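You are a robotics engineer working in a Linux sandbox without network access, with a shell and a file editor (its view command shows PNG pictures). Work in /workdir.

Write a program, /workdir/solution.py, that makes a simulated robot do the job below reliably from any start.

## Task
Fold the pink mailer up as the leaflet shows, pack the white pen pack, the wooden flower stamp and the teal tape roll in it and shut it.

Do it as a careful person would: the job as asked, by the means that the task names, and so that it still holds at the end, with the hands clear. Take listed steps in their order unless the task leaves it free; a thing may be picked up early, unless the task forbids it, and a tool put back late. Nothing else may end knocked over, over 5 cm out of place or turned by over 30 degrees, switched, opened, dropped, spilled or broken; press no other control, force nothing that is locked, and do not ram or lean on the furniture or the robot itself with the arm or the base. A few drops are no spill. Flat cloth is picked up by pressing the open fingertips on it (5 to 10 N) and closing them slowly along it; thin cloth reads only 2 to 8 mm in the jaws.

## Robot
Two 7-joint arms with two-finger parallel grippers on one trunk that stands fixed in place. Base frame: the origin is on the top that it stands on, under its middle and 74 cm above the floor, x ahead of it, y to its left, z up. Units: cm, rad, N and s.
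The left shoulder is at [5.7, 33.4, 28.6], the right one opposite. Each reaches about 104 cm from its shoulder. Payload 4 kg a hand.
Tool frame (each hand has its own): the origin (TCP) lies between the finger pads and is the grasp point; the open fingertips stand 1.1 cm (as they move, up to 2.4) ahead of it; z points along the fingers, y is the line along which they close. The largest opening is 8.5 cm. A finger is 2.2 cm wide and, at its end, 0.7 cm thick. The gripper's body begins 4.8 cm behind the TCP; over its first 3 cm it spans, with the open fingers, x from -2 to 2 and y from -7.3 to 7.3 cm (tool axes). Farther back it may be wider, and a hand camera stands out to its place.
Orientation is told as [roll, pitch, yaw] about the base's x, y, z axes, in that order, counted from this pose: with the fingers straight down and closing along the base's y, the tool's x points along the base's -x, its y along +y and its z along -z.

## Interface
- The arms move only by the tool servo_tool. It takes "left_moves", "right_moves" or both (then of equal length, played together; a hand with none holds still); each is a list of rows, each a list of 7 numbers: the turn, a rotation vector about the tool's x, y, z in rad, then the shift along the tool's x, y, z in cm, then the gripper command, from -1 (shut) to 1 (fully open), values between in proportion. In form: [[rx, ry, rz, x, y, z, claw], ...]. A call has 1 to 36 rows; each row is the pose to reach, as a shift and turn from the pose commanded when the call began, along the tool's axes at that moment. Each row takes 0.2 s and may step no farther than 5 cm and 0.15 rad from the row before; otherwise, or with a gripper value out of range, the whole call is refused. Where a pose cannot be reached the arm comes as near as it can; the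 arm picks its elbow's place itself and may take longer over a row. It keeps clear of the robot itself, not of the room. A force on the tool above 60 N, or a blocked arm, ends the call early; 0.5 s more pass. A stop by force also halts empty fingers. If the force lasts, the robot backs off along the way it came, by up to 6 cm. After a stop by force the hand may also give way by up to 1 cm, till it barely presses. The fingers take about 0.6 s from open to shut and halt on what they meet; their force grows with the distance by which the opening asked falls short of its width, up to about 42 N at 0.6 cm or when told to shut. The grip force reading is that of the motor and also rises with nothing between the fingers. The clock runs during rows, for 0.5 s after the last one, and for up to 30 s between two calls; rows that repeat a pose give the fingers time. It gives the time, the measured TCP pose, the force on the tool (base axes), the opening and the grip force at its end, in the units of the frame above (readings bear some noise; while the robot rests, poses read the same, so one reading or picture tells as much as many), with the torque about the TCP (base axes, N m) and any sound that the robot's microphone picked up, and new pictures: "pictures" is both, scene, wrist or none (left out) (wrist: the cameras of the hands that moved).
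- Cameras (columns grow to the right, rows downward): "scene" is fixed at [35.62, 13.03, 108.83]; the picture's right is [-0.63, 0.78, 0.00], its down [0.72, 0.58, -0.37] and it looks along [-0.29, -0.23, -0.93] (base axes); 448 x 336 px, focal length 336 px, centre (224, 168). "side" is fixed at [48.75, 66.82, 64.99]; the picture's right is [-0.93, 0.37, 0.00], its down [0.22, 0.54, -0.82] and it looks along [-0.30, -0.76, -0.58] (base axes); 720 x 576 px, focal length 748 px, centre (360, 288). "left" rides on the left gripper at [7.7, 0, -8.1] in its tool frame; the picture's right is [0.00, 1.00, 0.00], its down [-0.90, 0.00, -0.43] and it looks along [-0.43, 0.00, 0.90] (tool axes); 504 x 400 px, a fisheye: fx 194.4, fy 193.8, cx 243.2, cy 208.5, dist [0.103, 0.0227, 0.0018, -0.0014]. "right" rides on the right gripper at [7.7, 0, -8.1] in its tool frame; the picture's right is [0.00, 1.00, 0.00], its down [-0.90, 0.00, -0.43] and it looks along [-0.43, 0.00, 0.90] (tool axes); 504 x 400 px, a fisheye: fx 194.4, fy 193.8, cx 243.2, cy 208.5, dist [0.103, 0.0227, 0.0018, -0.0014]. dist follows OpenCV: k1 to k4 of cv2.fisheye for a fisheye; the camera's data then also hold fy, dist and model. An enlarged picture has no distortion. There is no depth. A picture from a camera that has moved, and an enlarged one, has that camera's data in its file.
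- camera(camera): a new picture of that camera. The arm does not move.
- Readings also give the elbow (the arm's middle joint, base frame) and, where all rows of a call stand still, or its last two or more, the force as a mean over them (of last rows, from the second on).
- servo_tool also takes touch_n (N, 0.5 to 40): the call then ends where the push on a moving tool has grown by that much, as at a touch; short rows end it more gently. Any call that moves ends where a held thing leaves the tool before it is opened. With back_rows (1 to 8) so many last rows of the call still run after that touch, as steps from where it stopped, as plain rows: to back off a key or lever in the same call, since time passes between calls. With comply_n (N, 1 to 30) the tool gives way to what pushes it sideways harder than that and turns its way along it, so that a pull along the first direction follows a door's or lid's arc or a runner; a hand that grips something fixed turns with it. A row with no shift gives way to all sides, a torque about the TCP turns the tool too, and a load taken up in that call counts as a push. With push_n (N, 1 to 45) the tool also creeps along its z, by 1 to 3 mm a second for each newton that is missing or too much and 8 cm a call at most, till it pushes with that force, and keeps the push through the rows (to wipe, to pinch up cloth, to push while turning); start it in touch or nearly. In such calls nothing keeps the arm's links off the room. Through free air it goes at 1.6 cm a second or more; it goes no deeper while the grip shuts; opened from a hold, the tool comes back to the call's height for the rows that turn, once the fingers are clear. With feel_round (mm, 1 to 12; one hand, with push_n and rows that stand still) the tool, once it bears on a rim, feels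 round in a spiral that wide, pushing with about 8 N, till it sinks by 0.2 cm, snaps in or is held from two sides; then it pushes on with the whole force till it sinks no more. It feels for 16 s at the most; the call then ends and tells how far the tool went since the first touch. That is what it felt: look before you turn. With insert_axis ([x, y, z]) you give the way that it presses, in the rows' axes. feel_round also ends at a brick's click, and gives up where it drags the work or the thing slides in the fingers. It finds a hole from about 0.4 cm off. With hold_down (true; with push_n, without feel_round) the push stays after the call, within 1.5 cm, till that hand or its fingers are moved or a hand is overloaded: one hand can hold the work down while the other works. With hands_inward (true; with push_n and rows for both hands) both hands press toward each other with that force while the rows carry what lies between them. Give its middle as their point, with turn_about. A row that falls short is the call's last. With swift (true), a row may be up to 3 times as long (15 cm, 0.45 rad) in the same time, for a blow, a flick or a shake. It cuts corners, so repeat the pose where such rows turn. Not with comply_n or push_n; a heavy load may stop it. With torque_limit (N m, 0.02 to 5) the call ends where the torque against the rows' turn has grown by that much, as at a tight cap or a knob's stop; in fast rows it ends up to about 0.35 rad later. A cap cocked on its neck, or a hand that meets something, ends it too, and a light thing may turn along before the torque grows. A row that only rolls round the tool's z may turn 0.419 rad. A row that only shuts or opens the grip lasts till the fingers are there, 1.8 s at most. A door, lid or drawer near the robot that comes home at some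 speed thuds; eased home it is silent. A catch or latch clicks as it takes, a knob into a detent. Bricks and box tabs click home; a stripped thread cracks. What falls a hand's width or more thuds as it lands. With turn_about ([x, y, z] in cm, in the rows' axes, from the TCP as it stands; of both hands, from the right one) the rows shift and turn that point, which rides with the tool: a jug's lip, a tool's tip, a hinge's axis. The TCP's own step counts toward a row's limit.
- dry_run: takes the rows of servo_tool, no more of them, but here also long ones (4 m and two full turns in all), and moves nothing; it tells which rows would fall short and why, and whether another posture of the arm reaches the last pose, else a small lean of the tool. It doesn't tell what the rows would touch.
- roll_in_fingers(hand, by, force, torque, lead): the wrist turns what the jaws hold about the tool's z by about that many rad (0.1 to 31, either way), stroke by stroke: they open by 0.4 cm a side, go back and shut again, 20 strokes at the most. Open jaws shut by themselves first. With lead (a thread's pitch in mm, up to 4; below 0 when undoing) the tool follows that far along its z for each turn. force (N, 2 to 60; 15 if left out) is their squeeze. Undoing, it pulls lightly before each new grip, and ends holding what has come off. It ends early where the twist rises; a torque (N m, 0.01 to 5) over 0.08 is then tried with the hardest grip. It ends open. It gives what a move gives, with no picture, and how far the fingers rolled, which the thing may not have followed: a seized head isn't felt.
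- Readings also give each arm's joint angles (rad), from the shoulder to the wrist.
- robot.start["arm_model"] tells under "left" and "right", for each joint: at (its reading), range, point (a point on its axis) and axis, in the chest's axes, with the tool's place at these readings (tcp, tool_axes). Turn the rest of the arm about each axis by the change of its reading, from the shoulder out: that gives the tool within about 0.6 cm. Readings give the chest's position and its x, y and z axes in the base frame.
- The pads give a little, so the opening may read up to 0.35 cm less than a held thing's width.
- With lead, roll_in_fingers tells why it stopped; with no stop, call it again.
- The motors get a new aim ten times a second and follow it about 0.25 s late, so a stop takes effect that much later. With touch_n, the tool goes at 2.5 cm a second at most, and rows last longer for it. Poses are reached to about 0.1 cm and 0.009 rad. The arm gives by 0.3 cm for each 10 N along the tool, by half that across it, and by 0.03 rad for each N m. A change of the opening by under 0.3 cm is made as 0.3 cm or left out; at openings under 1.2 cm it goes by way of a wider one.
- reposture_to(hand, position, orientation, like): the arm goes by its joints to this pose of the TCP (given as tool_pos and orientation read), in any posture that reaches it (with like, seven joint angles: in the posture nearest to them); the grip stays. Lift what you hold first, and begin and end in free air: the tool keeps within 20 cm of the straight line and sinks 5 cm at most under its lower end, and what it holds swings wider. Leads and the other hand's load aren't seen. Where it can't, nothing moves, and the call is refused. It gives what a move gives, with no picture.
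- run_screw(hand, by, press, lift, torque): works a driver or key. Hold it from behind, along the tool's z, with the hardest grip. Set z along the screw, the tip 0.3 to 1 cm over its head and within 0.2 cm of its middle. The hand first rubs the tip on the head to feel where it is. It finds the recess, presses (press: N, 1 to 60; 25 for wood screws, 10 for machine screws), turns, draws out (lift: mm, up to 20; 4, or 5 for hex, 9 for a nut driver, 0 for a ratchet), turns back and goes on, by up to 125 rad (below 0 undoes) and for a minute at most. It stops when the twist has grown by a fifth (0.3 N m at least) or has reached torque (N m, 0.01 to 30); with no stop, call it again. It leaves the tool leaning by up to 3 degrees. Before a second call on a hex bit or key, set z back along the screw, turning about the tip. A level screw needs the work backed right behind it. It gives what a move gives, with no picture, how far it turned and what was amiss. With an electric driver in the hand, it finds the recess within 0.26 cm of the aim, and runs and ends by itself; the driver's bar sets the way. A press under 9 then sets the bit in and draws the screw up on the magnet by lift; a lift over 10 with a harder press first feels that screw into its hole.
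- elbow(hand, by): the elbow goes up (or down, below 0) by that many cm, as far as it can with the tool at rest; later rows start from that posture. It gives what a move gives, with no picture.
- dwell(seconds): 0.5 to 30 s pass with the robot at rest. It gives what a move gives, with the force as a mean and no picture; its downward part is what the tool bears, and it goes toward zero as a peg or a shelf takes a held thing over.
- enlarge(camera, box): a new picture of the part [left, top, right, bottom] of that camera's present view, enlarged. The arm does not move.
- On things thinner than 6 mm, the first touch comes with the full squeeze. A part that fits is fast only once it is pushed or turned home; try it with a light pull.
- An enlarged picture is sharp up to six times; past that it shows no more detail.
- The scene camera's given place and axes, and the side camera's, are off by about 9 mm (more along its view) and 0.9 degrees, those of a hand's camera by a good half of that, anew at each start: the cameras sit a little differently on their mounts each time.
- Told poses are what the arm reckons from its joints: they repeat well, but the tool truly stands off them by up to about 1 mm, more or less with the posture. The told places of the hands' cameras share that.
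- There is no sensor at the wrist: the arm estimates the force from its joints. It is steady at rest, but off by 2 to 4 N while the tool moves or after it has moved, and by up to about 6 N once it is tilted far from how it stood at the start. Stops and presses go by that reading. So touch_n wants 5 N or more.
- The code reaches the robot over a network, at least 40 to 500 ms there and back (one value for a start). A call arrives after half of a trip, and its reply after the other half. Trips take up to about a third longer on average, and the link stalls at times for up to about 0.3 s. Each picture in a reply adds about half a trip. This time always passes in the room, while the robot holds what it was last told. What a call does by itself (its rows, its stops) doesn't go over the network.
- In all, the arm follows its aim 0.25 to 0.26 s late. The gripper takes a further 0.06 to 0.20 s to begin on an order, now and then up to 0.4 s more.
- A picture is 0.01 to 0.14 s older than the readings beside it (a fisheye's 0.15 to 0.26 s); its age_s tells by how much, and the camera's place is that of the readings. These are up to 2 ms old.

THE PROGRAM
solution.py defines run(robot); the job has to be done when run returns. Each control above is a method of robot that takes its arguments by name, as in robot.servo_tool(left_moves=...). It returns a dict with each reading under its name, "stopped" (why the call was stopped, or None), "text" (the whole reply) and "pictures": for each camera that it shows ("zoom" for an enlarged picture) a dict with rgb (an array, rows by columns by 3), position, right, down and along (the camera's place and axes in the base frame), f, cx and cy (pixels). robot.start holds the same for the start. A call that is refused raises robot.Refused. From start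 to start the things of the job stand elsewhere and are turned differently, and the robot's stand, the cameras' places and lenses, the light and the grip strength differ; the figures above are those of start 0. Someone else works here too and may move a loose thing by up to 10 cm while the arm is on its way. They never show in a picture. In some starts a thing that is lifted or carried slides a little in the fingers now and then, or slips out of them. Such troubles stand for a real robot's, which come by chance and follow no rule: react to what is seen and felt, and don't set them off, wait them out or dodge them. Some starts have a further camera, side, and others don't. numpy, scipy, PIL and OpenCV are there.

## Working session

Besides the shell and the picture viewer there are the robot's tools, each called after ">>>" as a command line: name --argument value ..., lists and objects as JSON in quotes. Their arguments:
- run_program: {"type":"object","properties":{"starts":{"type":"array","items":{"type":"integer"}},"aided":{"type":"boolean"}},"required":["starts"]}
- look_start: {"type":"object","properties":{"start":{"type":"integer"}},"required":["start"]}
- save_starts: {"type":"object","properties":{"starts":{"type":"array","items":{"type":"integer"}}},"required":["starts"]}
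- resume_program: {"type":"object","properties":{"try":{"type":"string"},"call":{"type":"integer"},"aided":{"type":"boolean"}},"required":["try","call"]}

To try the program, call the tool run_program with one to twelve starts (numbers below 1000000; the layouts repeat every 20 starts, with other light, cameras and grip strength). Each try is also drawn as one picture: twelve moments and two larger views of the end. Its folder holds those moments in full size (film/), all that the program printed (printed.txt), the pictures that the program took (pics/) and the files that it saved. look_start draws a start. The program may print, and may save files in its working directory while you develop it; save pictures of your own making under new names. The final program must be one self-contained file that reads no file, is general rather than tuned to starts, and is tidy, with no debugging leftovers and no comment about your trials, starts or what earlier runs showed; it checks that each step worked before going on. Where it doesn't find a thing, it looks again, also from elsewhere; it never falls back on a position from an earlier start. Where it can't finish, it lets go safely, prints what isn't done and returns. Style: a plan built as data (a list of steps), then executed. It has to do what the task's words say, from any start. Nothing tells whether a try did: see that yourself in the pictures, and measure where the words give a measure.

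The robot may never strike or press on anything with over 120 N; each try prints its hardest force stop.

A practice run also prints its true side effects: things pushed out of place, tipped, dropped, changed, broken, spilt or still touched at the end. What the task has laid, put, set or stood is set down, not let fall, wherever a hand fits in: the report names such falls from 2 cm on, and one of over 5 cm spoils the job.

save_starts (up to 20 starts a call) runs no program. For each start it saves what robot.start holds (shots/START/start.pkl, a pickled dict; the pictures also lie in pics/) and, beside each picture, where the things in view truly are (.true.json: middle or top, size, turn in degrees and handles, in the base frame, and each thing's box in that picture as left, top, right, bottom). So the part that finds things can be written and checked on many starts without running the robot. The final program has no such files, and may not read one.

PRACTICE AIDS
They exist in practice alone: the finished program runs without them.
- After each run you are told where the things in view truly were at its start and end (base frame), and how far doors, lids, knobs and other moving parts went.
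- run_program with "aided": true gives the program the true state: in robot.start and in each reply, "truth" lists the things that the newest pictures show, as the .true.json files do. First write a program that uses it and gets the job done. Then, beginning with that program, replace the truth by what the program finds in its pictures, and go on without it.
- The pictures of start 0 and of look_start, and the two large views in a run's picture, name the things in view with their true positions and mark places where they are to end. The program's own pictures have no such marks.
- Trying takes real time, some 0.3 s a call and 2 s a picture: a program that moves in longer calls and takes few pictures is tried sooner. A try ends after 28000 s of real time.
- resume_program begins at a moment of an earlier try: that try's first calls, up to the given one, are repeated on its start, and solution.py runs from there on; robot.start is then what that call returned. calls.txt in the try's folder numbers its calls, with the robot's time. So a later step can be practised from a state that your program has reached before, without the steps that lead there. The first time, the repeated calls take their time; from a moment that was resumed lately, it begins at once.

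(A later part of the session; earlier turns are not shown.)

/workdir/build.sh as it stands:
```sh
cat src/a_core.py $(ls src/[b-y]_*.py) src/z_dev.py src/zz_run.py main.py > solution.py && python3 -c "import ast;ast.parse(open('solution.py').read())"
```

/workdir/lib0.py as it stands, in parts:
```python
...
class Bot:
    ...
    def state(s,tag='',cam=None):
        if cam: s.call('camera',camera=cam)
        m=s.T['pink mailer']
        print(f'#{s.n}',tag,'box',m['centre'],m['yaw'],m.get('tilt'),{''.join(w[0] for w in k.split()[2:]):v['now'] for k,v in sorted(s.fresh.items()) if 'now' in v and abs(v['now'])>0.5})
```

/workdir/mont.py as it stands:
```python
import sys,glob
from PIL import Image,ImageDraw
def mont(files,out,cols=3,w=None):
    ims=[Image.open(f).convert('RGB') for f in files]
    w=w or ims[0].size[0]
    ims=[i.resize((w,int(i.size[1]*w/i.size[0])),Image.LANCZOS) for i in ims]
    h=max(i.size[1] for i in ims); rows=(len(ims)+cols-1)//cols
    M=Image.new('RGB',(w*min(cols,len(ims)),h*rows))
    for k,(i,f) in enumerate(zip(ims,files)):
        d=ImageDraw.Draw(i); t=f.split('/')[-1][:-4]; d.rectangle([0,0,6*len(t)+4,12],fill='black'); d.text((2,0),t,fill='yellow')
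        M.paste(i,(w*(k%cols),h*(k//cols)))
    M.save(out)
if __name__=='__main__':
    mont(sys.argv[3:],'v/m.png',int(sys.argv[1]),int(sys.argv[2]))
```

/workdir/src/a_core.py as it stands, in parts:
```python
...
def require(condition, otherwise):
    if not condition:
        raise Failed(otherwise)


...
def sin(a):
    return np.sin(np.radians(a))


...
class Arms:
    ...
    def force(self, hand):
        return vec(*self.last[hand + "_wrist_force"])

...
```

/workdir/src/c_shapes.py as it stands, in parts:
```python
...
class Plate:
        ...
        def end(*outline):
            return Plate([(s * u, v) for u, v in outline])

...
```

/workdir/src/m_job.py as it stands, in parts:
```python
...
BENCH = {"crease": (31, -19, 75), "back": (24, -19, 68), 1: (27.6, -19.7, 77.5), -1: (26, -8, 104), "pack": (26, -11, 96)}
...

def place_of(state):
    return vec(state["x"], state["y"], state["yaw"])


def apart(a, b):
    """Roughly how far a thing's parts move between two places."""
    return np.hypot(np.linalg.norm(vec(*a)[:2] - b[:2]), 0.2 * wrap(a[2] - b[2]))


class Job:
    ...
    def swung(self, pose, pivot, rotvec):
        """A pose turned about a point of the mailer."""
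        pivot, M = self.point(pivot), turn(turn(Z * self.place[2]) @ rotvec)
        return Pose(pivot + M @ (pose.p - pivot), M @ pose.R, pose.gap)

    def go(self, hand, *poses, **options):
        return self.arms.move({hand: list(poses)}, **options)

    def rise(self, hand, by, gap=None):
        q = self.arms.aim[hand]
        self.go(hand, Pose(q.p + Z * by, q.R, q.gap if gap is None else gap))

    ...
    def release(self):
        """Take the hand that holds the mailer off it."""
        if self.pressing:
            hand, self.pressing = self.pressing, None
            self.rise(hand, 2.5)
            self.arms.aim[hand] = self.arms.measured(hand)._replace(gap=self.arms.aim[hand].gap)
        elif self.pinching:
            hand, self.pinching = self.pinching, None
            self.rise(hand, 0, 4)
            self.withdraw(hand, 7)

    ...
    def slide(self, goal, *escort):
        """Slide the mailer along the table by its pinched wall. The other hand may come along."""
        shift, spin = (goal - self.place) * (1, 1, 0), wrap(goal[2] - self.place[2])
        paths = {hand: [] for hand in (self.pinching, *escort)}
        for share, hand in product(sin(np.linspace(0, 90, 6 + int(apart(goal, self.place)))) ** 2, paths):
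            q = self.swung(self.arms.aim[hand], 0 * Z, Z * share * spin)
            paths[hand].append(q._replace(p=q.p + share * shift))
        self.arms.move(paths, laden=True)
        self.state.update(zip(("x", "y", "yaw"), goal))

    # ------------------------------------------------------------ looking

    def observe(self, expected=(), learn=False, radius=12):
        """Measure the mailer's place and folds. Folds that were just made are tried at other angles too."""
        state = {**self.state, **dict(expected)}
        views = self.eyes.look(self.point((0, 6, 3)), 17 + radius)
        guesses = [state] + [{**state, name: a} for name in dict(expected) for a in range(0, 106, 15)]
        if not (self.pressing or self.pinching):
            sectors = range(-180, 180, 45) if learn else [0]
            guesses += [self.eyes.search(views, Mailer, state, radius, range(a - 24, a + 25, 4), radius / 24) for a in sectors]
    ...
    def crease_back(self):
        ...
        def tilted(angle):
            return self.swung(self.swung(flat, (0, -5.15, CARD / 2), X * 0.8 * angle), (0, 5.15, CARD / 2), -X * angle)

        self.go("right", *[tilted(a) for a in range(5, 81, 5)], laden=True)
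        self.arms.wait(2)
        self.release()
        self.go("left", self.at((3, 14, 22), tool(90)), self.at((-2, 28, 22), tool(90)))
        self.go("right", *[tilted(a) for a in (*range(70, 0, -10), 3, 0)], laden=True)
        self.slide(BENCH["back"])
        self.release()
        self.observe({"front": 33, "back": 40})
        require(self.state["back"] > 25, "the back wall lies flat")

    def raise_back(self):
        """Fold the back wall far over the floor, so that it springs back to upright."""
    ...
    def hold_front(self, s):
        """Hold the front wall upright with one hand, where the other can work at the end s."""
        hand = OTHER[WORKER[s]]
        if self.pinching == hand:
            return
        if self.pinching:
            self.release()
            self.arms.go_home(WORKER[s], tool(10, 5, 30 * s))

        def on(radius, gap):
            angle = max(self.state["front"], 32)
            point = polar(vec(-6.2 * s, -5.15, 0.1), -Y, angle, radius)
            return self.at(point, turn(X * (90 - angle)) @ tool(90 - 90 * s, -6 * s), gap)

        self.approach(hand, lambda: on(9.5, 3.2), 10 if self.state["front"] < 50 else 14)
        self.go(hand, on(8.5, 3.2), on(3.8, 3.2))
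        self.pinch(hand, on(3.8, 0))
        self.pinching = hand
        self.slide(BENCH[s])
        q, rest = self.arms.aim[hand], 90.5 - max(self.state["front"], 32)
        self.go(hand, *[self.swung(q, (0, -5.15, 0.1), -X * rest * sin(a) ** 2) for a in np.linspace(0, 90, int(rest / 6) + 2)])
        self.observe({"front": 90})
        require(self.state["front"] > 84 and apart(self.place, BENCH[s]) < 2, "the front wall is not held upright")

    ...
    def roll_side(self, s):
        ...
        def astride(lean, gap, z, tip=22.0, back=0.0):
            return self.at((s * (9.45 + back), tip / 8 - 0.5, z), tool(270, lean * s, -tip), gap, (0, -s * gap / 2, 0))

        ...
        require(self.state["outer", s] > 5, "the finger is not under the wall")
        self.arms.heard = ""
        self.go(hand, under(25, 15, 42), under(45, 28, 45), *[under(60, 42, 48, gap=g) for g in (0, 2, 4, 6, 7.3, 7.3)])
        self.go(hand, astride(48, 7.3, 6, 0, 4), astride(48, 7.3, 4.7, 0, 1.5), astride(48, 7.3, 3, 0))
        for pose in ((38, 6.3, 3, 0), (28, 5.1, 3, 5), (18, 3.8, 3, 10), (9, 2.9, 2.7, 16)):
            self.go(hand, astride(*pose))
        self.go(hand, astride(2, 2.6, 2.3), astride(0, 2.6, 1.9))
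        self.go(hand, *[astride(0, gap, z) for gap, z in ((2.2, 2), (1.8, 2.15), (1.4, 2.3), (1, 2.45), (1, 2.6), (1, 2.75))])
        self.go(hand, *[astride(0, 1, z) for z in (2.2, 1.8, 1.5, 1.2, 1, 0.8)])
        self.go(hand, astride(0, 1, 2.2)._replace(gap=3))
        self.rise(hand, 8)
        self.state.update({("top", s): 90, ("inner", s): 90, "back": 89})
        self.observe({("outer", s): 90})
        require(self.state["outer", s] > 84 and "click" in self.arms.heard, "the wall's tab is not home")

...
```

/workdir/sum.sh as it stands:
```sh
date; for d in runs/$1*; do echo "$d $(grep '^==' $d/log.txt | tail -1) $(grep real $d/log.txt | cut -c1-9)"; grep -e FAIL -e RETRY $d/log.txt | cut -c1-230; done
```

```bash
cd /workdir; grep -n -e riw -e liw runs/043*/log.txt | cut -c1-200
```

```text
11:#72 212s R(-6.3,-5.1,3.9|0.3) F(1,0,2) d(-0.1,0.1,0|0) riw=7 row=12 rwt=8 low- lwt-
12:#75 216s L(15.1,-0.5,9.1|7.4) F(-2,1,-0) d(-0.1,-0.0,-0|0) rbe=90 rfe=93 riw=4 row=74 rwt=5 l-
13:#76 218s L(7.0,-0.5,5.7|7.4) F(-0,1,0) d(-0.1,0.1,0|0) l=-3 rbe=91 riw=12 row=90 rwt=68 lbe-
14:#77 219s L(7.0,-0.6,5.0|6.3) F(-1,3,-0) d(-0.1,-0.0,-0|0) bw=83 l=-2 rbe=90 riw=10 row=89 rwt=90
15:#78 221s L(7.1,-0.0,4.3|5.0) F(-1,-1,1) d(-0.1,0.1,0|0) bw=84 lbe=-15 rbe=89 riw=30 rwt=92 l-
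16:#79 222s L(7.6,0.7,3.6|3.8) F(-2,-1,2) d(-0.1,0.1,0|0) riw=51
17:#80 223s L(8.0,1.4,2.9|2.7) F(-1,-2,2) d(-0.1,0.1,0|0) rfe=89 riw=68
18:#81 225s L(8.1,2.1,2.2|2.5) F(0,-1,8) d(-0.1,0.1,-0|0) rbe=90 rfe=90 riw=74 row=90 rwt=90
19:#82 227s L(9.0,2.2,2.6|1.0) F(-4,-1,-4) d(-0.0,0.1,0|1) riw=109 rwt=71
20:#83 230s L(8.9,2.2,1.4|1.0) F(-0,1,1) d(-0.1,0.1,0|0) bw=88 riw=94 rwt=85 >> heard: click | stopped in row 6 (left hand): the held thing left the tool; the commanded pose is now the measured one
21:#84 231s L(8.8,2.1,1.3|1.0) F(-0,1,10) d(-0.1,0.1,0|0) riw=93 rwt=86
24:#88 237s L(20.0,-6.0,14.0|0.0) F(-1,2,1) d(-0.1,0.1,-0|0) bw=89 rbe- riw- row-
25:#89 239s L(32.0,1.6,19.6|0.0) F(-0,-0,0) d(-0.1,-0.0,-0|0) riw=93
28:#92 247s R(-6.2,-5.1,10.9|4.0) F(2,-1,-0) d(-0.1,0.0,-0|0) tf=-2 rfe- riw-
29:#93 249s R(-26.3,-11.5,17.6|4.0) F(2,-0,2) d(-0.1,0.0,0|0) rbe=90 rfe=90 riw=93 row=90 bw- fw- lbe-
43:#109 294s L(6.1,-5.1,3.9|0.3) F(1,0,2) d(-0.1,0.0,0|0) fw=90 liw=8 low=12 lwt=8 rfe=90
44:#111 298s R(-15.0,-0.5,9.1|7.3) F(3,1,3) d(-0.1,0.0,0|0) lfe=93 liw=4 low=74 lwt=5 bw-
45:#112 300s R(-7.0,-0.5,5.8|7.4) F(2,-0,4) d(0.0,0.1,-0|0) lbe=91 liw=12 low=90 lwt=68 rbe-
46:#113 302s R(-7.0,-0.5,5.0|6.2) F(3,2,3) d(0.0,0.0,-0|0) liw=10 lwt=89 rbe=90
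47:#114 303s R(-7.2,0.0,4.2|5.1) F(2,-1,2) d(0.0,0.1,-1|0) lfe=92 liw=20 lwt=99
48:#115 304s R(-7.6,0.7,3.7|3.9) F(3,-2,2) d(0.0,0.1,-1|0) lbe=90 liw=41 >> stopped in row 2 (right hand): the held thing left the tool; the commanded pose is now the measured one
50:#117 307s R(-8.0,1.4,2.9|2.9) F(3,-2,2) d(-0.1,0.2,-1|0) lfe=91 liw=57 >> stopped in row 2 (right hand): the held thing left the tool; the commanded pose is now the measured one
52:#119 310s R(-8.1,1.9,2.4|2.7) F(3,-0,5) d(0.1,0.3,-1|0) liw=64 lwt=98 >> stopped in row 3 (right hand): the held thing left the tool; the commanded pose is now the measured one
53:#120 312s R(-8.1,2.0,2.3|2.8) F(1,-1,11) d(0.1,0.3,-1|0) liw=65 lwt=96
54:#121 314s R(-8.9,2.3,2.6|1.0) F(5,-3,-2) d(-0.0,0.4,-1|1) lfe=90 liw=109 lwt=71
55:#122 317s R(-8.9,2.2,1.3|1.1) F(1,2,3) d(0.1,0.3,-1|0) liw=87 lwt=92 >> heard: click | stopped in row 6 (right hand): the held thing left the tool; the commanded pose is now the measured one
```

```bash
cd /workdir && d=runs/053_start14; ls $d/pics/*.png | tail -8; python3 mont.py 3 520 $(ls $d/pics/*.png | tail -8 | grep -v -e side -e scene)
```

```text
runs/053_start14/pics/185_zoom.png
runs/053_start14/pics/186_zoom.png
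runs/053_start14/pics/187_left.png
runs/053_start14/pics/188_right.png
runs/053_start14/pics/189_side.png
runs/053_start14/pics/190_zoom.png
runs/053_start14/pics/191_scene.png
runs/053_start14/pics/192_zoom.png
```

View /workdir/v/m.png

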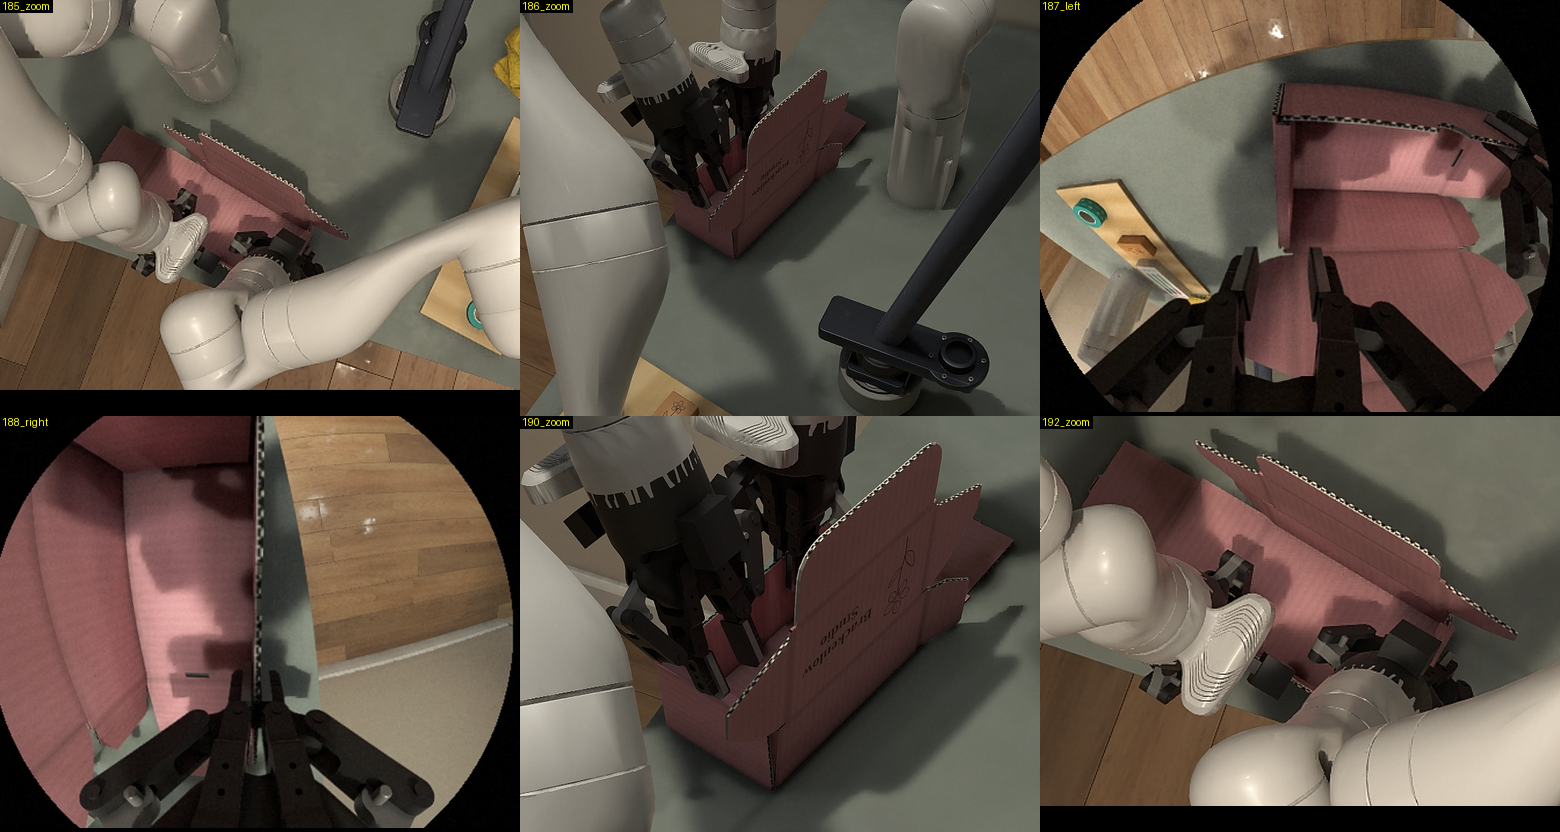

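```bash
cd /workdir && python3 - <<'E'
import re
p='src/m_job.py'; s=open(p).read()
s=s.replace('''        self.slide(BENCH["back"])
        self.release()
        self.observe({"front": 33, "back": 40})
        require(self.state["back"] > 25, "the back wall lies flat")
''','''        self.slide(BENCH["back"])
        self.swing_front(32)
        self.observe({"back": 35})
        self.release()
        require(self.state["back"] > 25, "the back wall lies flat")
''')
s=s.replace('''        q, rest = self.arms.aim[hand], 90.5 - max(self.state["front"], 32)
        self.go(hand, *[self.swung(q, (0, -5.15, 0.1), -X * rest * sin(a) ** 2) for a in np.linspace(0, 90, int(rest / 6) + 2)])
        self.observe({"front": 90})
''','''        self.swing_front(90.5)
        self.observe({"front": 90})
''')
s=s.replace('''        self.pinching = hand
        self.slide(BENCH[s])''','''        self.pinching, self.state["front"] = hand, max(self.state["front"], 32)
        self.slide(BENCH[s])''')
s=s.replace('''    # ------------------------------------------------------------ looking
''','''    def swing_front(self, angle):
        """Turn the pinched front wall about its crease to that angle."""
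        q, by = self.arms.aim[self.pinching], angle - self.state["front"]
        self.go(self.pinching, *[self.swung(q, (0, -5.15, 0.1), -X * by * share) for share in eased(abs(by) / 6 + 2)])
        self.state["front"] = angle

    # ------------------------------------------------------------ looking
''')
s=s.replace("product(sin(np.linspace(0, 90, 6 + int(apart(goal, self.place)))) ** 2, paths)","product(eased(6 + apart(goal, self.place)), paths)")
s=s.replace('''def place_of(state):''','''def eased(count):
    """So many shares of a way, close together at its start and end."""
    return sin(np.linspace(0, 90, int(count))) ** 2


def place_of(state):''')
s=s.replace('''        self.go(hand, *[astride(0, 1, z) for z in (2.2, 1.8, 1.5, 1.2, 1, 0.8)])
''','''        self.go(hand, *[astride(0, 1, z) for z in (2.2, 1.8, 1.5, 1.2)])
        for z in np.arange(0.9, -0.7, -0.3):
            if "click" in self.arms.heard or self.arms.force(hand)[2] > 32:
                break
            self.go(hand, astride(0, 1, z))
''')
s=s.replace("self.rise(hand, 0, 4)\n","self.rise(hand, 0, 3.2)\n")
open(p,'w').write(s)
E
: > main.py; sh build.sh
```

```text
(no output)
```

>>> run_program --starts '[0,2,14,9]' --aided true

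```text
start 0: the program ran to its end; ended at 226 s after 130 calls; force stops 0; side effects: mailer front is still touched; picture: runs/054_start0/film.png
truly, at the start (base frame, cm): pink mailer middle [10.1, -16.1, 0.2], turned 94.0 degrees; white pen pack middle [5.1, 19.5, 1.8], turned 92.0 degrees; pink mailer inside top [9.7, -16.2, 0.3], turned 94.0 degrees; wooden flower stamp middle [18.0, 17.9, 1.8], turned -178.0 degrees; teal tape roll middle [25.5, 21.7, 1.7], turned 92.0 degrees; pink mailer front wall middle [18.8, -15.5, 0.2], turned to -0.0 degrees (shut 90.0, open 0.0); pink mailer right front ear middle [17.9, -4.3, 0.2], turned to -0.0 degrees (shut 90.0, open 0.0); pink mailer left front ear middle [19.5, -26.8, 0.2], turned to -0.0 degrees (shut 90.0, open 0.0)
truly, at the end (base frame, cm): pink mailer middle [27.6, -19.6, 0.2], turned 77.0 degrees; white pen pack middle [5.1, 19.5, 1.8], turned 92.0 degrees; pink mailer inside top [27.2, -19.5, 0.3], turned 77.0 degrees; wooden flower stamp middle [18.0, 17.9, 1.8], turned -178.0 degrees; teal tape roll middle [25.5, 21.7, 1.7], turned 92.0 degrees; pink mailer right wall top middle [31.3, -3.0, 0.2], turned to 0.3 degrees (shut 90.0, open 0.0); pink mailer right inner wall middle [32.2, 0.7, 0.2], turned to -0.0 degrees (shut 90.0, open 0.0); pink mailer left front ear middle [30.2, -31.7, 3.7], turned to -0.0 degrees (shut 90.0, open 0.0); pink mailer front wall middle [32.6, -20.7, 3.8], turned to 90.2 degrees (shut 90.0, open 0.0); pink mailer right outer wall middle [30.5, -6.9, 0.2], turned to 0.0 degrees (shut 90.0, open 0.0); pink mailer left outer wall middle [24.8, -32.3, 0.2], turned to 0.1 degrees (shut 90.0, open 0.0); pink mailer right front ear middle [32.3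, -11.6, 3.7], turned to 92.4 degrees (shut 90.0, open 0.0); pink mailer right back ear middle [25.6, -9.9, 4.2], turned to 89.0 degrees (shut 90.0, open 0.0); pink mailer left back ear middle [18.5, -29.1, 3.3], turned to -14.1 degrees (shut 90.0, open 0.0); pink mailer left wall top middle [23.9, -36.2, 0.2], turned to -0.0 degrees (shut 90.0, open 0.0); pink mailer back wall middle [21.4, -18.2, 3.6], turned to 71.5 degrees (shut 90.0, open 0.0)
truly, parts that move: pink mailer front wall turns from 90 (shut) to 0 (open) degrees: -0 at the start, -6.9 to 90.3 on the way, 90.2 at the end; pink mailer right front ear turns from 90 (shut) to 0 (open) degrees: -0 at the start, -0 to 158.9 on the way, 92.4 at the end; pink mailer left front ear turns from 90 (shut) to 0 (open) degrees: -0 at the start, -0 to -0 on the way, -0 at the end; pink mailer left outer wall turns from 90 (shut) to 0 (open) degrees: -0 at the start, -0 to 0.3 on the way, 0.1 at the end; pink mailer left wall top turns from 90 (shut) to 0 (open) degrees: 0 at the start, 0 to 0 on the way, -0 at the end; pink mailer left inner wall turns from 90 (shut) to 0 (open) degrees: 0 at the start, 0 to 0 on the way, -0 at the end; pink mailer left back ear turns from 90 (shut) to 0 (open) degrees: 0 at the start, -31.5 to 0.1 on the way, -14.1 at the end; pink mailer back wall turns from 90 (shut) to 0 (open) degrees: -0 at the start, -0.1 to 148.1 on the way, 71.5 at the end

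start 2: the program ran to its end; ended at 125 s after 75 calls; force stops 0; side effects: none; picture: runs/054_start2/film.png
truly, at the start (base frame, cm): pink mailer middle [22.9, -7.5, 0.2], turned 24.0 degrees; white pen pack middle [39.6, 27.8, 1.8], turned 35.0 degrees; pink mailer inside top [22.7, -7.1, 0.3], turned 24.0 degrees; wooden flower stamp middle [45.2, 16.2, 1.8], turned 125.0 degrees; teal tape roll middle [52.5, 11.8, 1.7], turned 35.0 degrees; pink mailer right inner wall middle [41.9, 1.0, 0.2], turned to 0.0 degrees (shut 90.0, open 0.0); pink mailer right wall top middle [38.4, -0.6, 0.2], turned to 0.0 degrees (shut 90.0, open 0.0); pink mailer right front ear middle [36.7, -10.8, 0.2], turned to -0.0 degrees (shut 90.0, open 0.0); pink mailer right outer wall middle [34.7, -2.2, 0.2], turned to -0.0 degrees (shut 90.0, open 0.0); order board middle [44.1, 21.2, 0.5], turned 35.0 degrees; pink mailer right back ear middle [29.6, 5.0, 0.2], turned to 0.0 degrees (shut 90.0, open 0.0); pink mailer front wall middle [26.5, -15.5, 0.2], turned to -0.0 degrees (shut 90.0, open 0.0); pink mailer back wall middle [19.3, 0.5, 0.2], turned to -0.0 degrees (shut 90.0, open 0.0); pink mailer right lid wing middle [25.7, 12.8, 0.2], turned to 0.0 degrees (shut 90.0, open 0.0); yellow t-shirt middle [26.4, 45.7, 2.2], its own corners (two of the hem, then the upper outer ends) [[31.6, 43.8, 0.3], [25.7, 45.6, 0.2], [28.5, 52.4, 0.1], [21.4, 34.5, 0.1]], the middle of its top edge [20.7, 46.5, 0.2], 22% lying open; pink mailer left front ear middle [16.1, -20.0, 0.2], turned to -0.0 degrees (shut 90.0, open 0.0)
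truly, at the end (base frame, cm): pink mailer middle [23.9, -19.1, 0.2], turned 68.0 degrees; white pen pack middle [39.6, 27.8, 1.8], turned 35.0 degrees; pink mailer inside top [23.5, -18.9, 0.3], turned 68.0 degrees; wooden flower stamp middle [45.2, 16.2, 1.8], turned 125.0 degrees; teal tape roll middle [52.5, 11.8, 1.7], turned 35.0 degrees; pink mailer tuck flap middle [3.2, -10.7, 11.5], turned to 0.4 degrees (shut 90.0, open 0.0); pink mailer lid middle [9.6, -13.3, 6.9], turned to -0.2 degrees (shut 90.0, open 0.0); pink mailer left lid wing middle [5.6, -23.4, 6.9], turned to 0.1 degrees (shut 90.0, open 0.0); pink mailer right lid wing middle [13.8, -3.2, 6.9], turned to 0.3 degrees (shut 90.0, open 0.0); pink mailer front wall middle [31.7, -22.2, 1.8], turned to 27.1 degrees (shut 90.0, open 0.0); pink mailer left front ear middle [27.3, -32.7, 1.7], turned to 0.0 degrees (shut 90.0, open 0.0); pink mailer back wall middle [16.3, -16.0, 2.2], turned to 33.4 degrees (shut 90.0, open 0.0); pink mailer left back ear middle [12.2, -26.5, 2.1], turned to 0.1 degrees (shut 90.0, open 0.0); pink mailer right front ear middle [35.8, -11.8, 1.7], turned to 0.0 degrees (shut 90.0, open 0.0); pink mailer right back ear middle [20.7, -5.6, 2.1], turned to 0.2 degrees (shut 90.0, open 0.0); pink mailer left outer wall middle [19.0, -31.1, 0.2], turned to 0.0 degrees (shut 90.0, open 0.0)
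truly, parts that move: pink mailer right inner wall turns from 90 (shut) to 0 (open) degrees: 0 at the start, 0 to 0 on the way, -0 at the end; pink mailer right wall top turns from 90 (shut) to 0 (open) degrees: 0 at the start, 0 to 0 on the way, -0 at the end; pink mailer right front ear turns from 90 (shut) to 0 (open) degrees: -0 at the start, -0 to -0 on the way, 0 at the end; pink mailer right outer wall turns from 90 (shut) to 0 (open) degrees: -0 at the start, -0 to 0.8 on the way, 0.1 at the end; pink mailer right back ear turns from 90 (shut) to 0 (open) degrees: 0 at the start, 0 to 0.2 on the way, 0.2 at the end; pink mailer front wall turns from 90 (shut) to 0 (open) degrees: -0 at the start, -6.4 to 54.8 on the way, 27.1 at the end; pink mailer back wall turns from 90 (shut) to 0 (open) degrees: -0 at the start, -0 to 78.4 on the way, 33.4 at the end; pink mailer right lid wing turns from 90 (shut) to 0 (open) degrees: 0 at the start, 0 to 0.3 on the way, 0.3 at the end

start 14: the program ran to its end; ended at 307 s after 161 calls; force stops 0; side effects: mailer front is still touched; picture: runs/054_start14/film.png
truly, at the start (base frame, cm): pink mailer middle [25.5, -20.0, 0.2], turned 112.0 degrees; white pen pack middle [7.4, 19.3, 1.8], turned 80.0 degrees; pink mailer inside top [25.1, -20.1, 0.3], turned 112.0 degrees; wooden flower stamp middle [19.7, 15.2, 1.8], turned 170.0 degrees; teal tape roll middle [27.9, 17.4, 1.7], turned 80.0 degrees; pink mailer left front ear middle [37.7, -27.1, 0.2], turned to -0.0 degrees (shut 90.0, open 0.0); pink mailer front wall middle [33.6, -16.7, 0.2], turned to -0.0 degrees (shut 90.0, open 0.0); pink mailer left outer wall middle [30.4, -32.0, 0.2], turned to -0.0 degrees (shut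 90.0, open 0.0); pink mailer left wall top middle [31.9, -35.7, 0.2], turned to 0.0 degrees (shut 90.0, open 0.0); pink mailer left inner wall middle [33.4, -39.3, 0.2], turned to 0.0 degrees (shut 90.0, open 0.0); pink mailer right front ear middle [29.2, -6.3, 0.2], turned to -0.0 degrees (shut 90.0, open 0.0); pink mailer left back ear middle [21.7, -33.7, 0.2], turned to 0.0 degrees (shut 90.0, open 0.0); pink mailer back wall middle [17.3, -23.3, 0.2], turned to -0.0 degrees (shut 90.0, open 0.0); pink mailer right outer wall middle [20.5, -8.0, 0.2], turned to -0.0 degrees (shut 90.0, open 0.0); pink mailer right wall top middle [19.0, -4.3, 0.2], turned to 0.0 degrees (shut 90.0, open 0.0); pink mailer right inner wall middle [17.5, -0.7, 0.2], turned to 0.0 degrees (shut 90.0, open 0.0)
truly, at the end (base frame, cm): pink mailer middle [27.5, -19.7, 0.2], turned 78.0 degrees; white pen pack middle [7.4, 19.3, 1.8], turned 80.0 degrees; pink mailer inside top [27.1, -19.7, 0.4], turned 78.0 degrees; wooden flower stamp middle [19.7, 15.2, 1.8], turned 170.0 degrees; teal tape roll middle [27.9, 17.4, 1.7], turned 80.0 degrees; pink mailer right inner wall middle [29.7, -9.4, 7.9], turned to 71.9 degrees (shut 90.0, open 0.0); pink mailer left front ear middle [30.1, -31.9, 3.7], turned to -0.0 degrees (shut 90.0, open 0.0); pink mailer front wall middle [32.5, -20.9, 3.8], turned to 89.3 degrees (shut 90.0, open 0.0); pink mailer right lid wing middle [21.9, -7.4, 12.1], turned to 0.5 degrees (shut 90.0, open 0.0); pink mailer right wall top middle [30.4, -6.2, 6.3], turned to 36.1 degrees (shut 90.0, open 0.0); pink mailer right back ear middle [25.7, -10.0, 4.2], turned to 86.7 degrees (shut 90.0, open 0.0); pink mailer right front ear middle [32.2, -11.6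, 3.8], turned to 89.7 degrees (shut 90.0, open 0.0); pink mailer right outer wall middle [29.9, -8.4, 3.1], turned to 51.4 degrees (shut 90.0, open 0.0); pink mailer left outer wall middle [24.7, -32.4, 0.2], turned to 0.4 degrees (shut 90.0, open 0.0); pink mailer lid middle [19.5, -18.1, 12.1], turned to 0.3 degrees (shut 90.0, open 0.0); pink mailer left back ear middle [18.7, -29.3, 3.4], turned to -13.8 degrees (shut 90.0, open 0.0)
truly, parts that move: pink mailer left front ear turns from 90 (shut) to 0 (open) degrees: -0 at the start, -0.1 to -0 on the way, -0 at the end; pink mailer front wall turns from 90 (shut) to 0 (open) degrees: -0 at the start, -6.6 to 90.3 on the way, 89.3 at the end; pink mailer left outer wall turns from 90 (shut) to 0 (open) degrees: -0 at the start, -0 to 3 on the way, 0.4 at the end; pink mailer left wall top turns from 90 (shut) to 0 (open) degrees: 0 at the start, 0 to 3.7 on the way, 1.2 at the end; pink mailer left inner wall turns from 90 (shut) to 0 (open) degrees: 0 at the start, 0 to 0 on the way, -0 at the end; pink mailer right front ear turns from 90 (shut) to 0 (open) degrees: -0 at the start, -0 to 158.7 on the way, 89.7 at the end; pink mailer left back ear turns from 90 (shut) to 0 (open) degrees: 0 at the start, -32.2 to 0.1 on the way, -13.8 at the end; pink mailer back wall turns from 90 (shut) to 0 (open) degrees: -0 at the start, -0 to 148.3 on the way, 76.1 at the end

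start 9: the program ran to its end; ended at 502 s after 399 calls; force stops 0; side effects: none; picture: runs/054_start9/film.png
truly, at the start (base frame, cm): pink mailer middle [21.4, -21.3, 0.2], turned 118.0 degrees; white pen pack middle [7.5, 17.0, 1.8], turned 87.0 degrees; pink mailer inside top [21.1, -21.5, 0.3], turned 118.0 degrees; wooden flower stamp middle [20.2, 14.2, 1.8], turned 177.0 degrees; teal tape roll middle [28.1, 17.3, 1.7], turned 87.0 degrees; pink mailer left front ear middle [34.3, -27.2, 0.2], turned to -0.0 degrees (shut 90.0, open 0.0); pink mailer front wall middle [29.2, -17.2, 0.2], turned to -0.0 degrees (shut 90.0, open 0.0); pink mailer left wall top middle [29.3, -36.3, 0.2], turned to 0.0 degrees (shut 90.0, open 0.0); pink mailer left outer wall middle [27.5, -32.8, 0.2], turned to -0.0 degrees (shut 90.0, open 0.0); pink mailer left inner wall middle [31.2, -39.7, 0.2], turned to 0.0 degrees (shut 90.0, open 0.0); pink mailer right front ear middle [23.8, -7.3, 0.2], turned to -0.0 degrees (shut 90.0, open 0.0); order board middle [15.5, 16.5, 0.5], turned 87.0 degrees; pink mailer left back ear middle [19.0, -35.3, 0.2], turned to 0.0 degrees (shut 90.0, open 0.0); pink mailer right wall top middle [13.5, -6.2, 0.2], turned to 0.0 degrees (shut 90.0, open 0.0); pink mailer right outer wall middle [15.4, -9.8, 0.2], turned to -0.0 degrees (shut 90.0, open 0.0); pink mailer right inner wall middle [11.7, -2.8, 0.2], turned to 0.0 degrees (shut 90.0, open 0.0)
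truly, at the end (base frame, cm): pink mailer middle [26.0, -7.8, 0.2], turned 104.0 degrees; white pen pack middle [27.6, -7.6, 1.9], turned 17.0 degrees; pink mailer inside top [25.6, -7.9, 0.3], turned 104.0 degrees; wooden flower stamp middle [22.5, -5.3, 1.2], turned -163.0 degrees; teal tape roll middle [24.4, -11.7, 1.1], turned 52.0 degrees; pink mailer right wall top middle [23.8, 1.0, 7.5], turned to 84.5 degrees (shut 90.0, open 0.0); pink mailer right front ear middle [26.7, 1.7, 3.7], turned to 89.5 degrees (shut 90.0, open 0.0); pink mailer right lid wing middle [23.8, 0.2, 4.6], turned to 89.2 degrees (shut 90.0, open 0.0); pink mailer right outer wall middle [23.8, 1.3, 3.8], turned to 89.6 degrees (shut 90.0, open 0.0); pink mailer right inner wall middle [23.9, 0.6, 4.0], turned to 94.9 degrees (shut 90.0, open 0.0); pink mailer right back ear middle [21.1, 0.3, 3.6], turned to 89.5 degrees (shut 90.0, open 0.0); pink mailer left wall top middle [28.2, -16.5, 7.5], turned to 86.4 degrees (shut 90.0, open 0.0); pink mailer lid middle [26.0, -7.8, 7.3], turned to 90.6 degrees (shut 90.0, open 0.0); pink mailer front wall middle [31.1, -6.5, 3.8], turned to 89.3 degrees (shut 90.0, open 0.0); pink mailer tuck flap middle [30.8, -6.6, 3.9], turned to 89.0 degrees (shut 90.0, open 0.0); pink mailer left front ear middle [31.0, -15.8, 3.7], turned to 89.8 degrees (shut 90.0, open 0.0)
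truly, parts that move: pink mailer left front ear turns from 90 (shut) to 0 (open) degrees: -0 at the start, -0.1 to 158.7 on the way, 89.8 at the end; pink mailer front wall turns from 90 (shut) to 0 (open) degrees: -0 at the start, -6.6 to 90.5 on the way, 89.3 at the end; pink mailer left wall top turns from 90 (shut) to 0 (open) degrees: 0 at the start, 0 to 99.3 on the way, 86.4 at the end; pink mailer left outer wall turns from 90 (shut) to 0 (open) degrees: -0 at the start, -0 to 90.4 on the way, 89.6 at the end; pink mailer left inner wall turns from 90 (shut) to 0 (open) degrees: 0 at the start, 0 to 108.4 on the way, 93 at the end; pink mailer right front ear turns from 90 (shut) to 0 (open) degrees: -0 at the start, -0 to 160.4 on the way, 89.5 at the end; pink mailer left back ear turns from 90 (shut) to 0 (open) degrees: 0 at the start, -33.5 to 160 on the way, 90 at the end; pink mailer right wall top turns from 90 (shut) to 0 (open) degrees: 0 at the start, 0 to 95.6 on the way, 84.5 at the end
```

```bash
cd /workdir && sh sum.sh 054; tail -8 runs/054_start0/log.txt | cut -c1-200; echo; tail -9 runs/054_start2/log.txt | cut -c1-200; echo; awk '/== 6 /,0' runs/054_start14/log.txt | cut -c1-170
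```

```text
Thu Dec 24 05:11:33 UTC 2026
runs/054_start0 == 6 fold in the first back ear #118 207s real 535.
FAIL Failed('the ear stands out') [('fold_ear', 754), ('require', 35)]
runs/054_start14 == 8 roll the first side wall over its ears #127 258s real 663.
FAIL Failed("the wall's tab is not home") [('roll_side', 803), ('require', 35)]
runs/054_start2 == 3 stand the back wall up #70 122s real 282.
FAIL Failed('out of reach') [('raise_back', 700), ('press', 567), ('approach', 557), ('g', 1034), ('travel', 185)]
runs/054_start9 == END 399 real 1199
  see#118 n=372 1.4s err(0.08,0.17,0.1) bw=87~0/79 rfe=96~1/92
== 6 fold in the first back ear #118 207s
#120 215s L(5.9,3.1,1.1|0.0) F(2,-2,2) d(-0.2,0.1,1|0) bw=75 rbe=154
#121 219s L(5.9,3.1,1.2|0.0) F(1,-2,3) R(-6.4,-5.1,4.0|0.3) F(-3,-1,3) d(-0.2,0.1,1|0) bw=71 rbe=153
#122 223s L(16.9,-0.0,3.0|0.0) F(0,-1,1) d(-0.2,0.0,-0|0) bw=72 rbe=89
  see#126 n=373 1.1s err(0.07,0.17,0.2) bw=91~0/72 rbe=-4~1/89
FAIL Failed('the ear stands out') [('fold_ear', 754), ('require', 35)]
real 535.3432190418243

#63 116s R(0.9,-1.0,3.6|0.3) F(-0,1,3) d(-1.9,7.0,-7|0) 
#64 117s R(3.5,-8.8,2.3|0.3) F(-1,1,4) d(-0.1,0.1,-0|0) fw=30
  see#68 n=775 1.4s err(0.13,0.12,0.2) bw=33~0/34
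#69 121s R(3.5,-8.8,2.4|3.2) F(-1,1,3) d(-0.2,0.2,-0|7) bw=33 fw=27
#70 122s R(3.5,-14.9,5.9|3.2) F(0,2,2) d(-0.2,0.1,-0|0) bw-
== 3 stand the back wall up #70 122s
#71 124s R(-4.4,-21.3,18.5|3.2) F(-2,1,2) d(-0.2,0.1,-0|0) bw=33 >> right hand out of reach, approached as far as the arm can: row 3 (row 3: joint 6 at its end (1 is at the shoulder); short by 0.4 c
FAIL Failed('out of reach') [('raise_back', 700), ('press', 567), ('approach', 557), ('g', 1034), ('travel', 185)]
real 282.73080229759216

== 6 fold in the first back ear #119 241s
#121 250s L(5.9,3.1,1.1|0.0) F(4,-3,3) d(-0.1,0.2,0|0) bw=75 rbe=156
#122 255s L(5.9,3.1,1.2|0.0) F(3,-3,2) R(-6.1,-5.1,3.9|0.3) F(-1,-1,1) d(-0.1,0.2,0|0) bw=73 rbe=155
#123 258s L(17.1,0.1,3.0|0.0) F(1,-4,2) d(0.0,0.1,-0|0) rbe=91
  see#127 n=507 1.2s err(0.09,-0.05,0.4) bw=86~0/73 rbe=99~1/91
== 7 right the back wall for the first end #127 258s
== 8 roll the first side wall over its ears #127 258s
#128 263s L(27.6,-0.5,2.7|0.0) F(0,-1,1) d(0.0,0.1,-0|0) rbe-
#129 266s R(-6.8,-5.2,5.0|0.3) F(1,-0,4) d(-0.2,-0.1,-1|8) bw=74 lbe=-14 low=3 lwt=4
#130 267s L(22.9,-0.5,2.3|0.0) F(3,-3,1) d(-0.2,-0.1,-1|8) 
#131 269s R(-6.1,-5.2,3.9|0.3) F(0,1,3) d(-0.0,-0.0,-0|0) bw=75 riw=7 row=12 rwt=8 low- lwt-
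  see#135 n=484 1.3s err(0.01,0.02,0.2) bw=86~0/75 row=20~0/12
#136 276s L(15.0,-0.5,9.1|7.3) F(4,-1,3) d(-0.0,0.0,-1|0) rbe=91 riw=4 row=74 rwt=5
#137 278s L(7.0,-0.5,5.8|7.3) F(5,-2,5) d(-0.0,0.1,-0|0) riw=30 row=90 rwt=51
#138 279s L(6.9,-0.5,5.1|6.4) F(4,-1,3) d(-0.0,0.0,-1|0) rbe=95 riw=32 rwt=68
#139 280s L(7.2,0.0,4.3|5.2) F(3,-1,3) d(-0.0,0.1,0|0) rbe=92 riw=48 row=89 rwt=74
#140 282s L(7.6,0.7,3.6|3.9) F(1,-1,1) d(-0.0,0.1,0|0) rbe=89 riw=72 row=88 rwt=70 >> stopped in row 2 (left hand): the held thing left the tool; the commanded pose is no
#141 284s L(7.6,0.8,3.7|4.0) F(0,-2,3) d(-0.0,0.1,0|0) riw=75 rwt=67
#142 285s L(8.0,1.4,3.0|2.9) F(-0,-1,1) d(-0.1,0.2,0|0) riw=92 row=89 rwt=66 >> stopped in row 2 (left hand): the held thing left the tool; the commanded pose is now the 
#143 286s L(8.0,1.4,2.9|2.9) F(2,-1,3) d(-0.1,0.2,0|0) rfe=92 rwt=65
#144 288s L(8.2,2.2,2.1|2.7) F(2,-2,5) d(-0.1,0.2,0|0) fw=89 rbe=91 riw=102 row=90 rwt=63
#145 290s L(9.0,2.2,2.6|1.4) F(1,-1,-2) d(0.3,0.2,0|2) low=2 rbe=90 rfe=90 riw=114 rwt=62
#146 292s L(8.8,2.1,1.6|1.3) F(2,-1,9) d(-0.1,0.2,0|0) bw=76 riw=120 rwt=57 low-
#147 293s L(8.8,2.1,1.6|1.3) F(2,-0,13) d(-0.1,0.2,0|0) riw=122 rwt=55
#148 294s L(8.8,2.1,1.6|1.3) F(3,1,19) d(-0.1,0.2,0|0) 
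#149 295s L(8.8,2.1,1.5|1.3) F(5,2,25) d(-0.1,0.2,0|0) riw=121
#150 296s L(8.8,2.1,1.5|1.3) F(7,2,29) d(-0.0,0.1,0|0) 
#151 297s L(8.8,2.0,1.5|1.3) F(9,4,35) d(-0.0,0.1,0|0) rwt=56
#152 299s L(8.9,2.2,2.3|3.0) F(2,-2,1) d(0.1,0.1,0|0) riw=117 rwt=51
#153 301s L(9.0,2.2,10.3|3.0) F(2,-1,0) d(0.1,0.1,-0|0) rbe=87 riw=72 row=51 rwt=36 bw-
  see#157 n=371 1.2s err(-0.02,-0.22,-0.1) rbe=94~1/87 row=50~0/51 riw=92~4/72
FAIL Failed("the wall's tab is not home") [('roll_side', 803), ('require', 35)]
real 663.8471436500549
```

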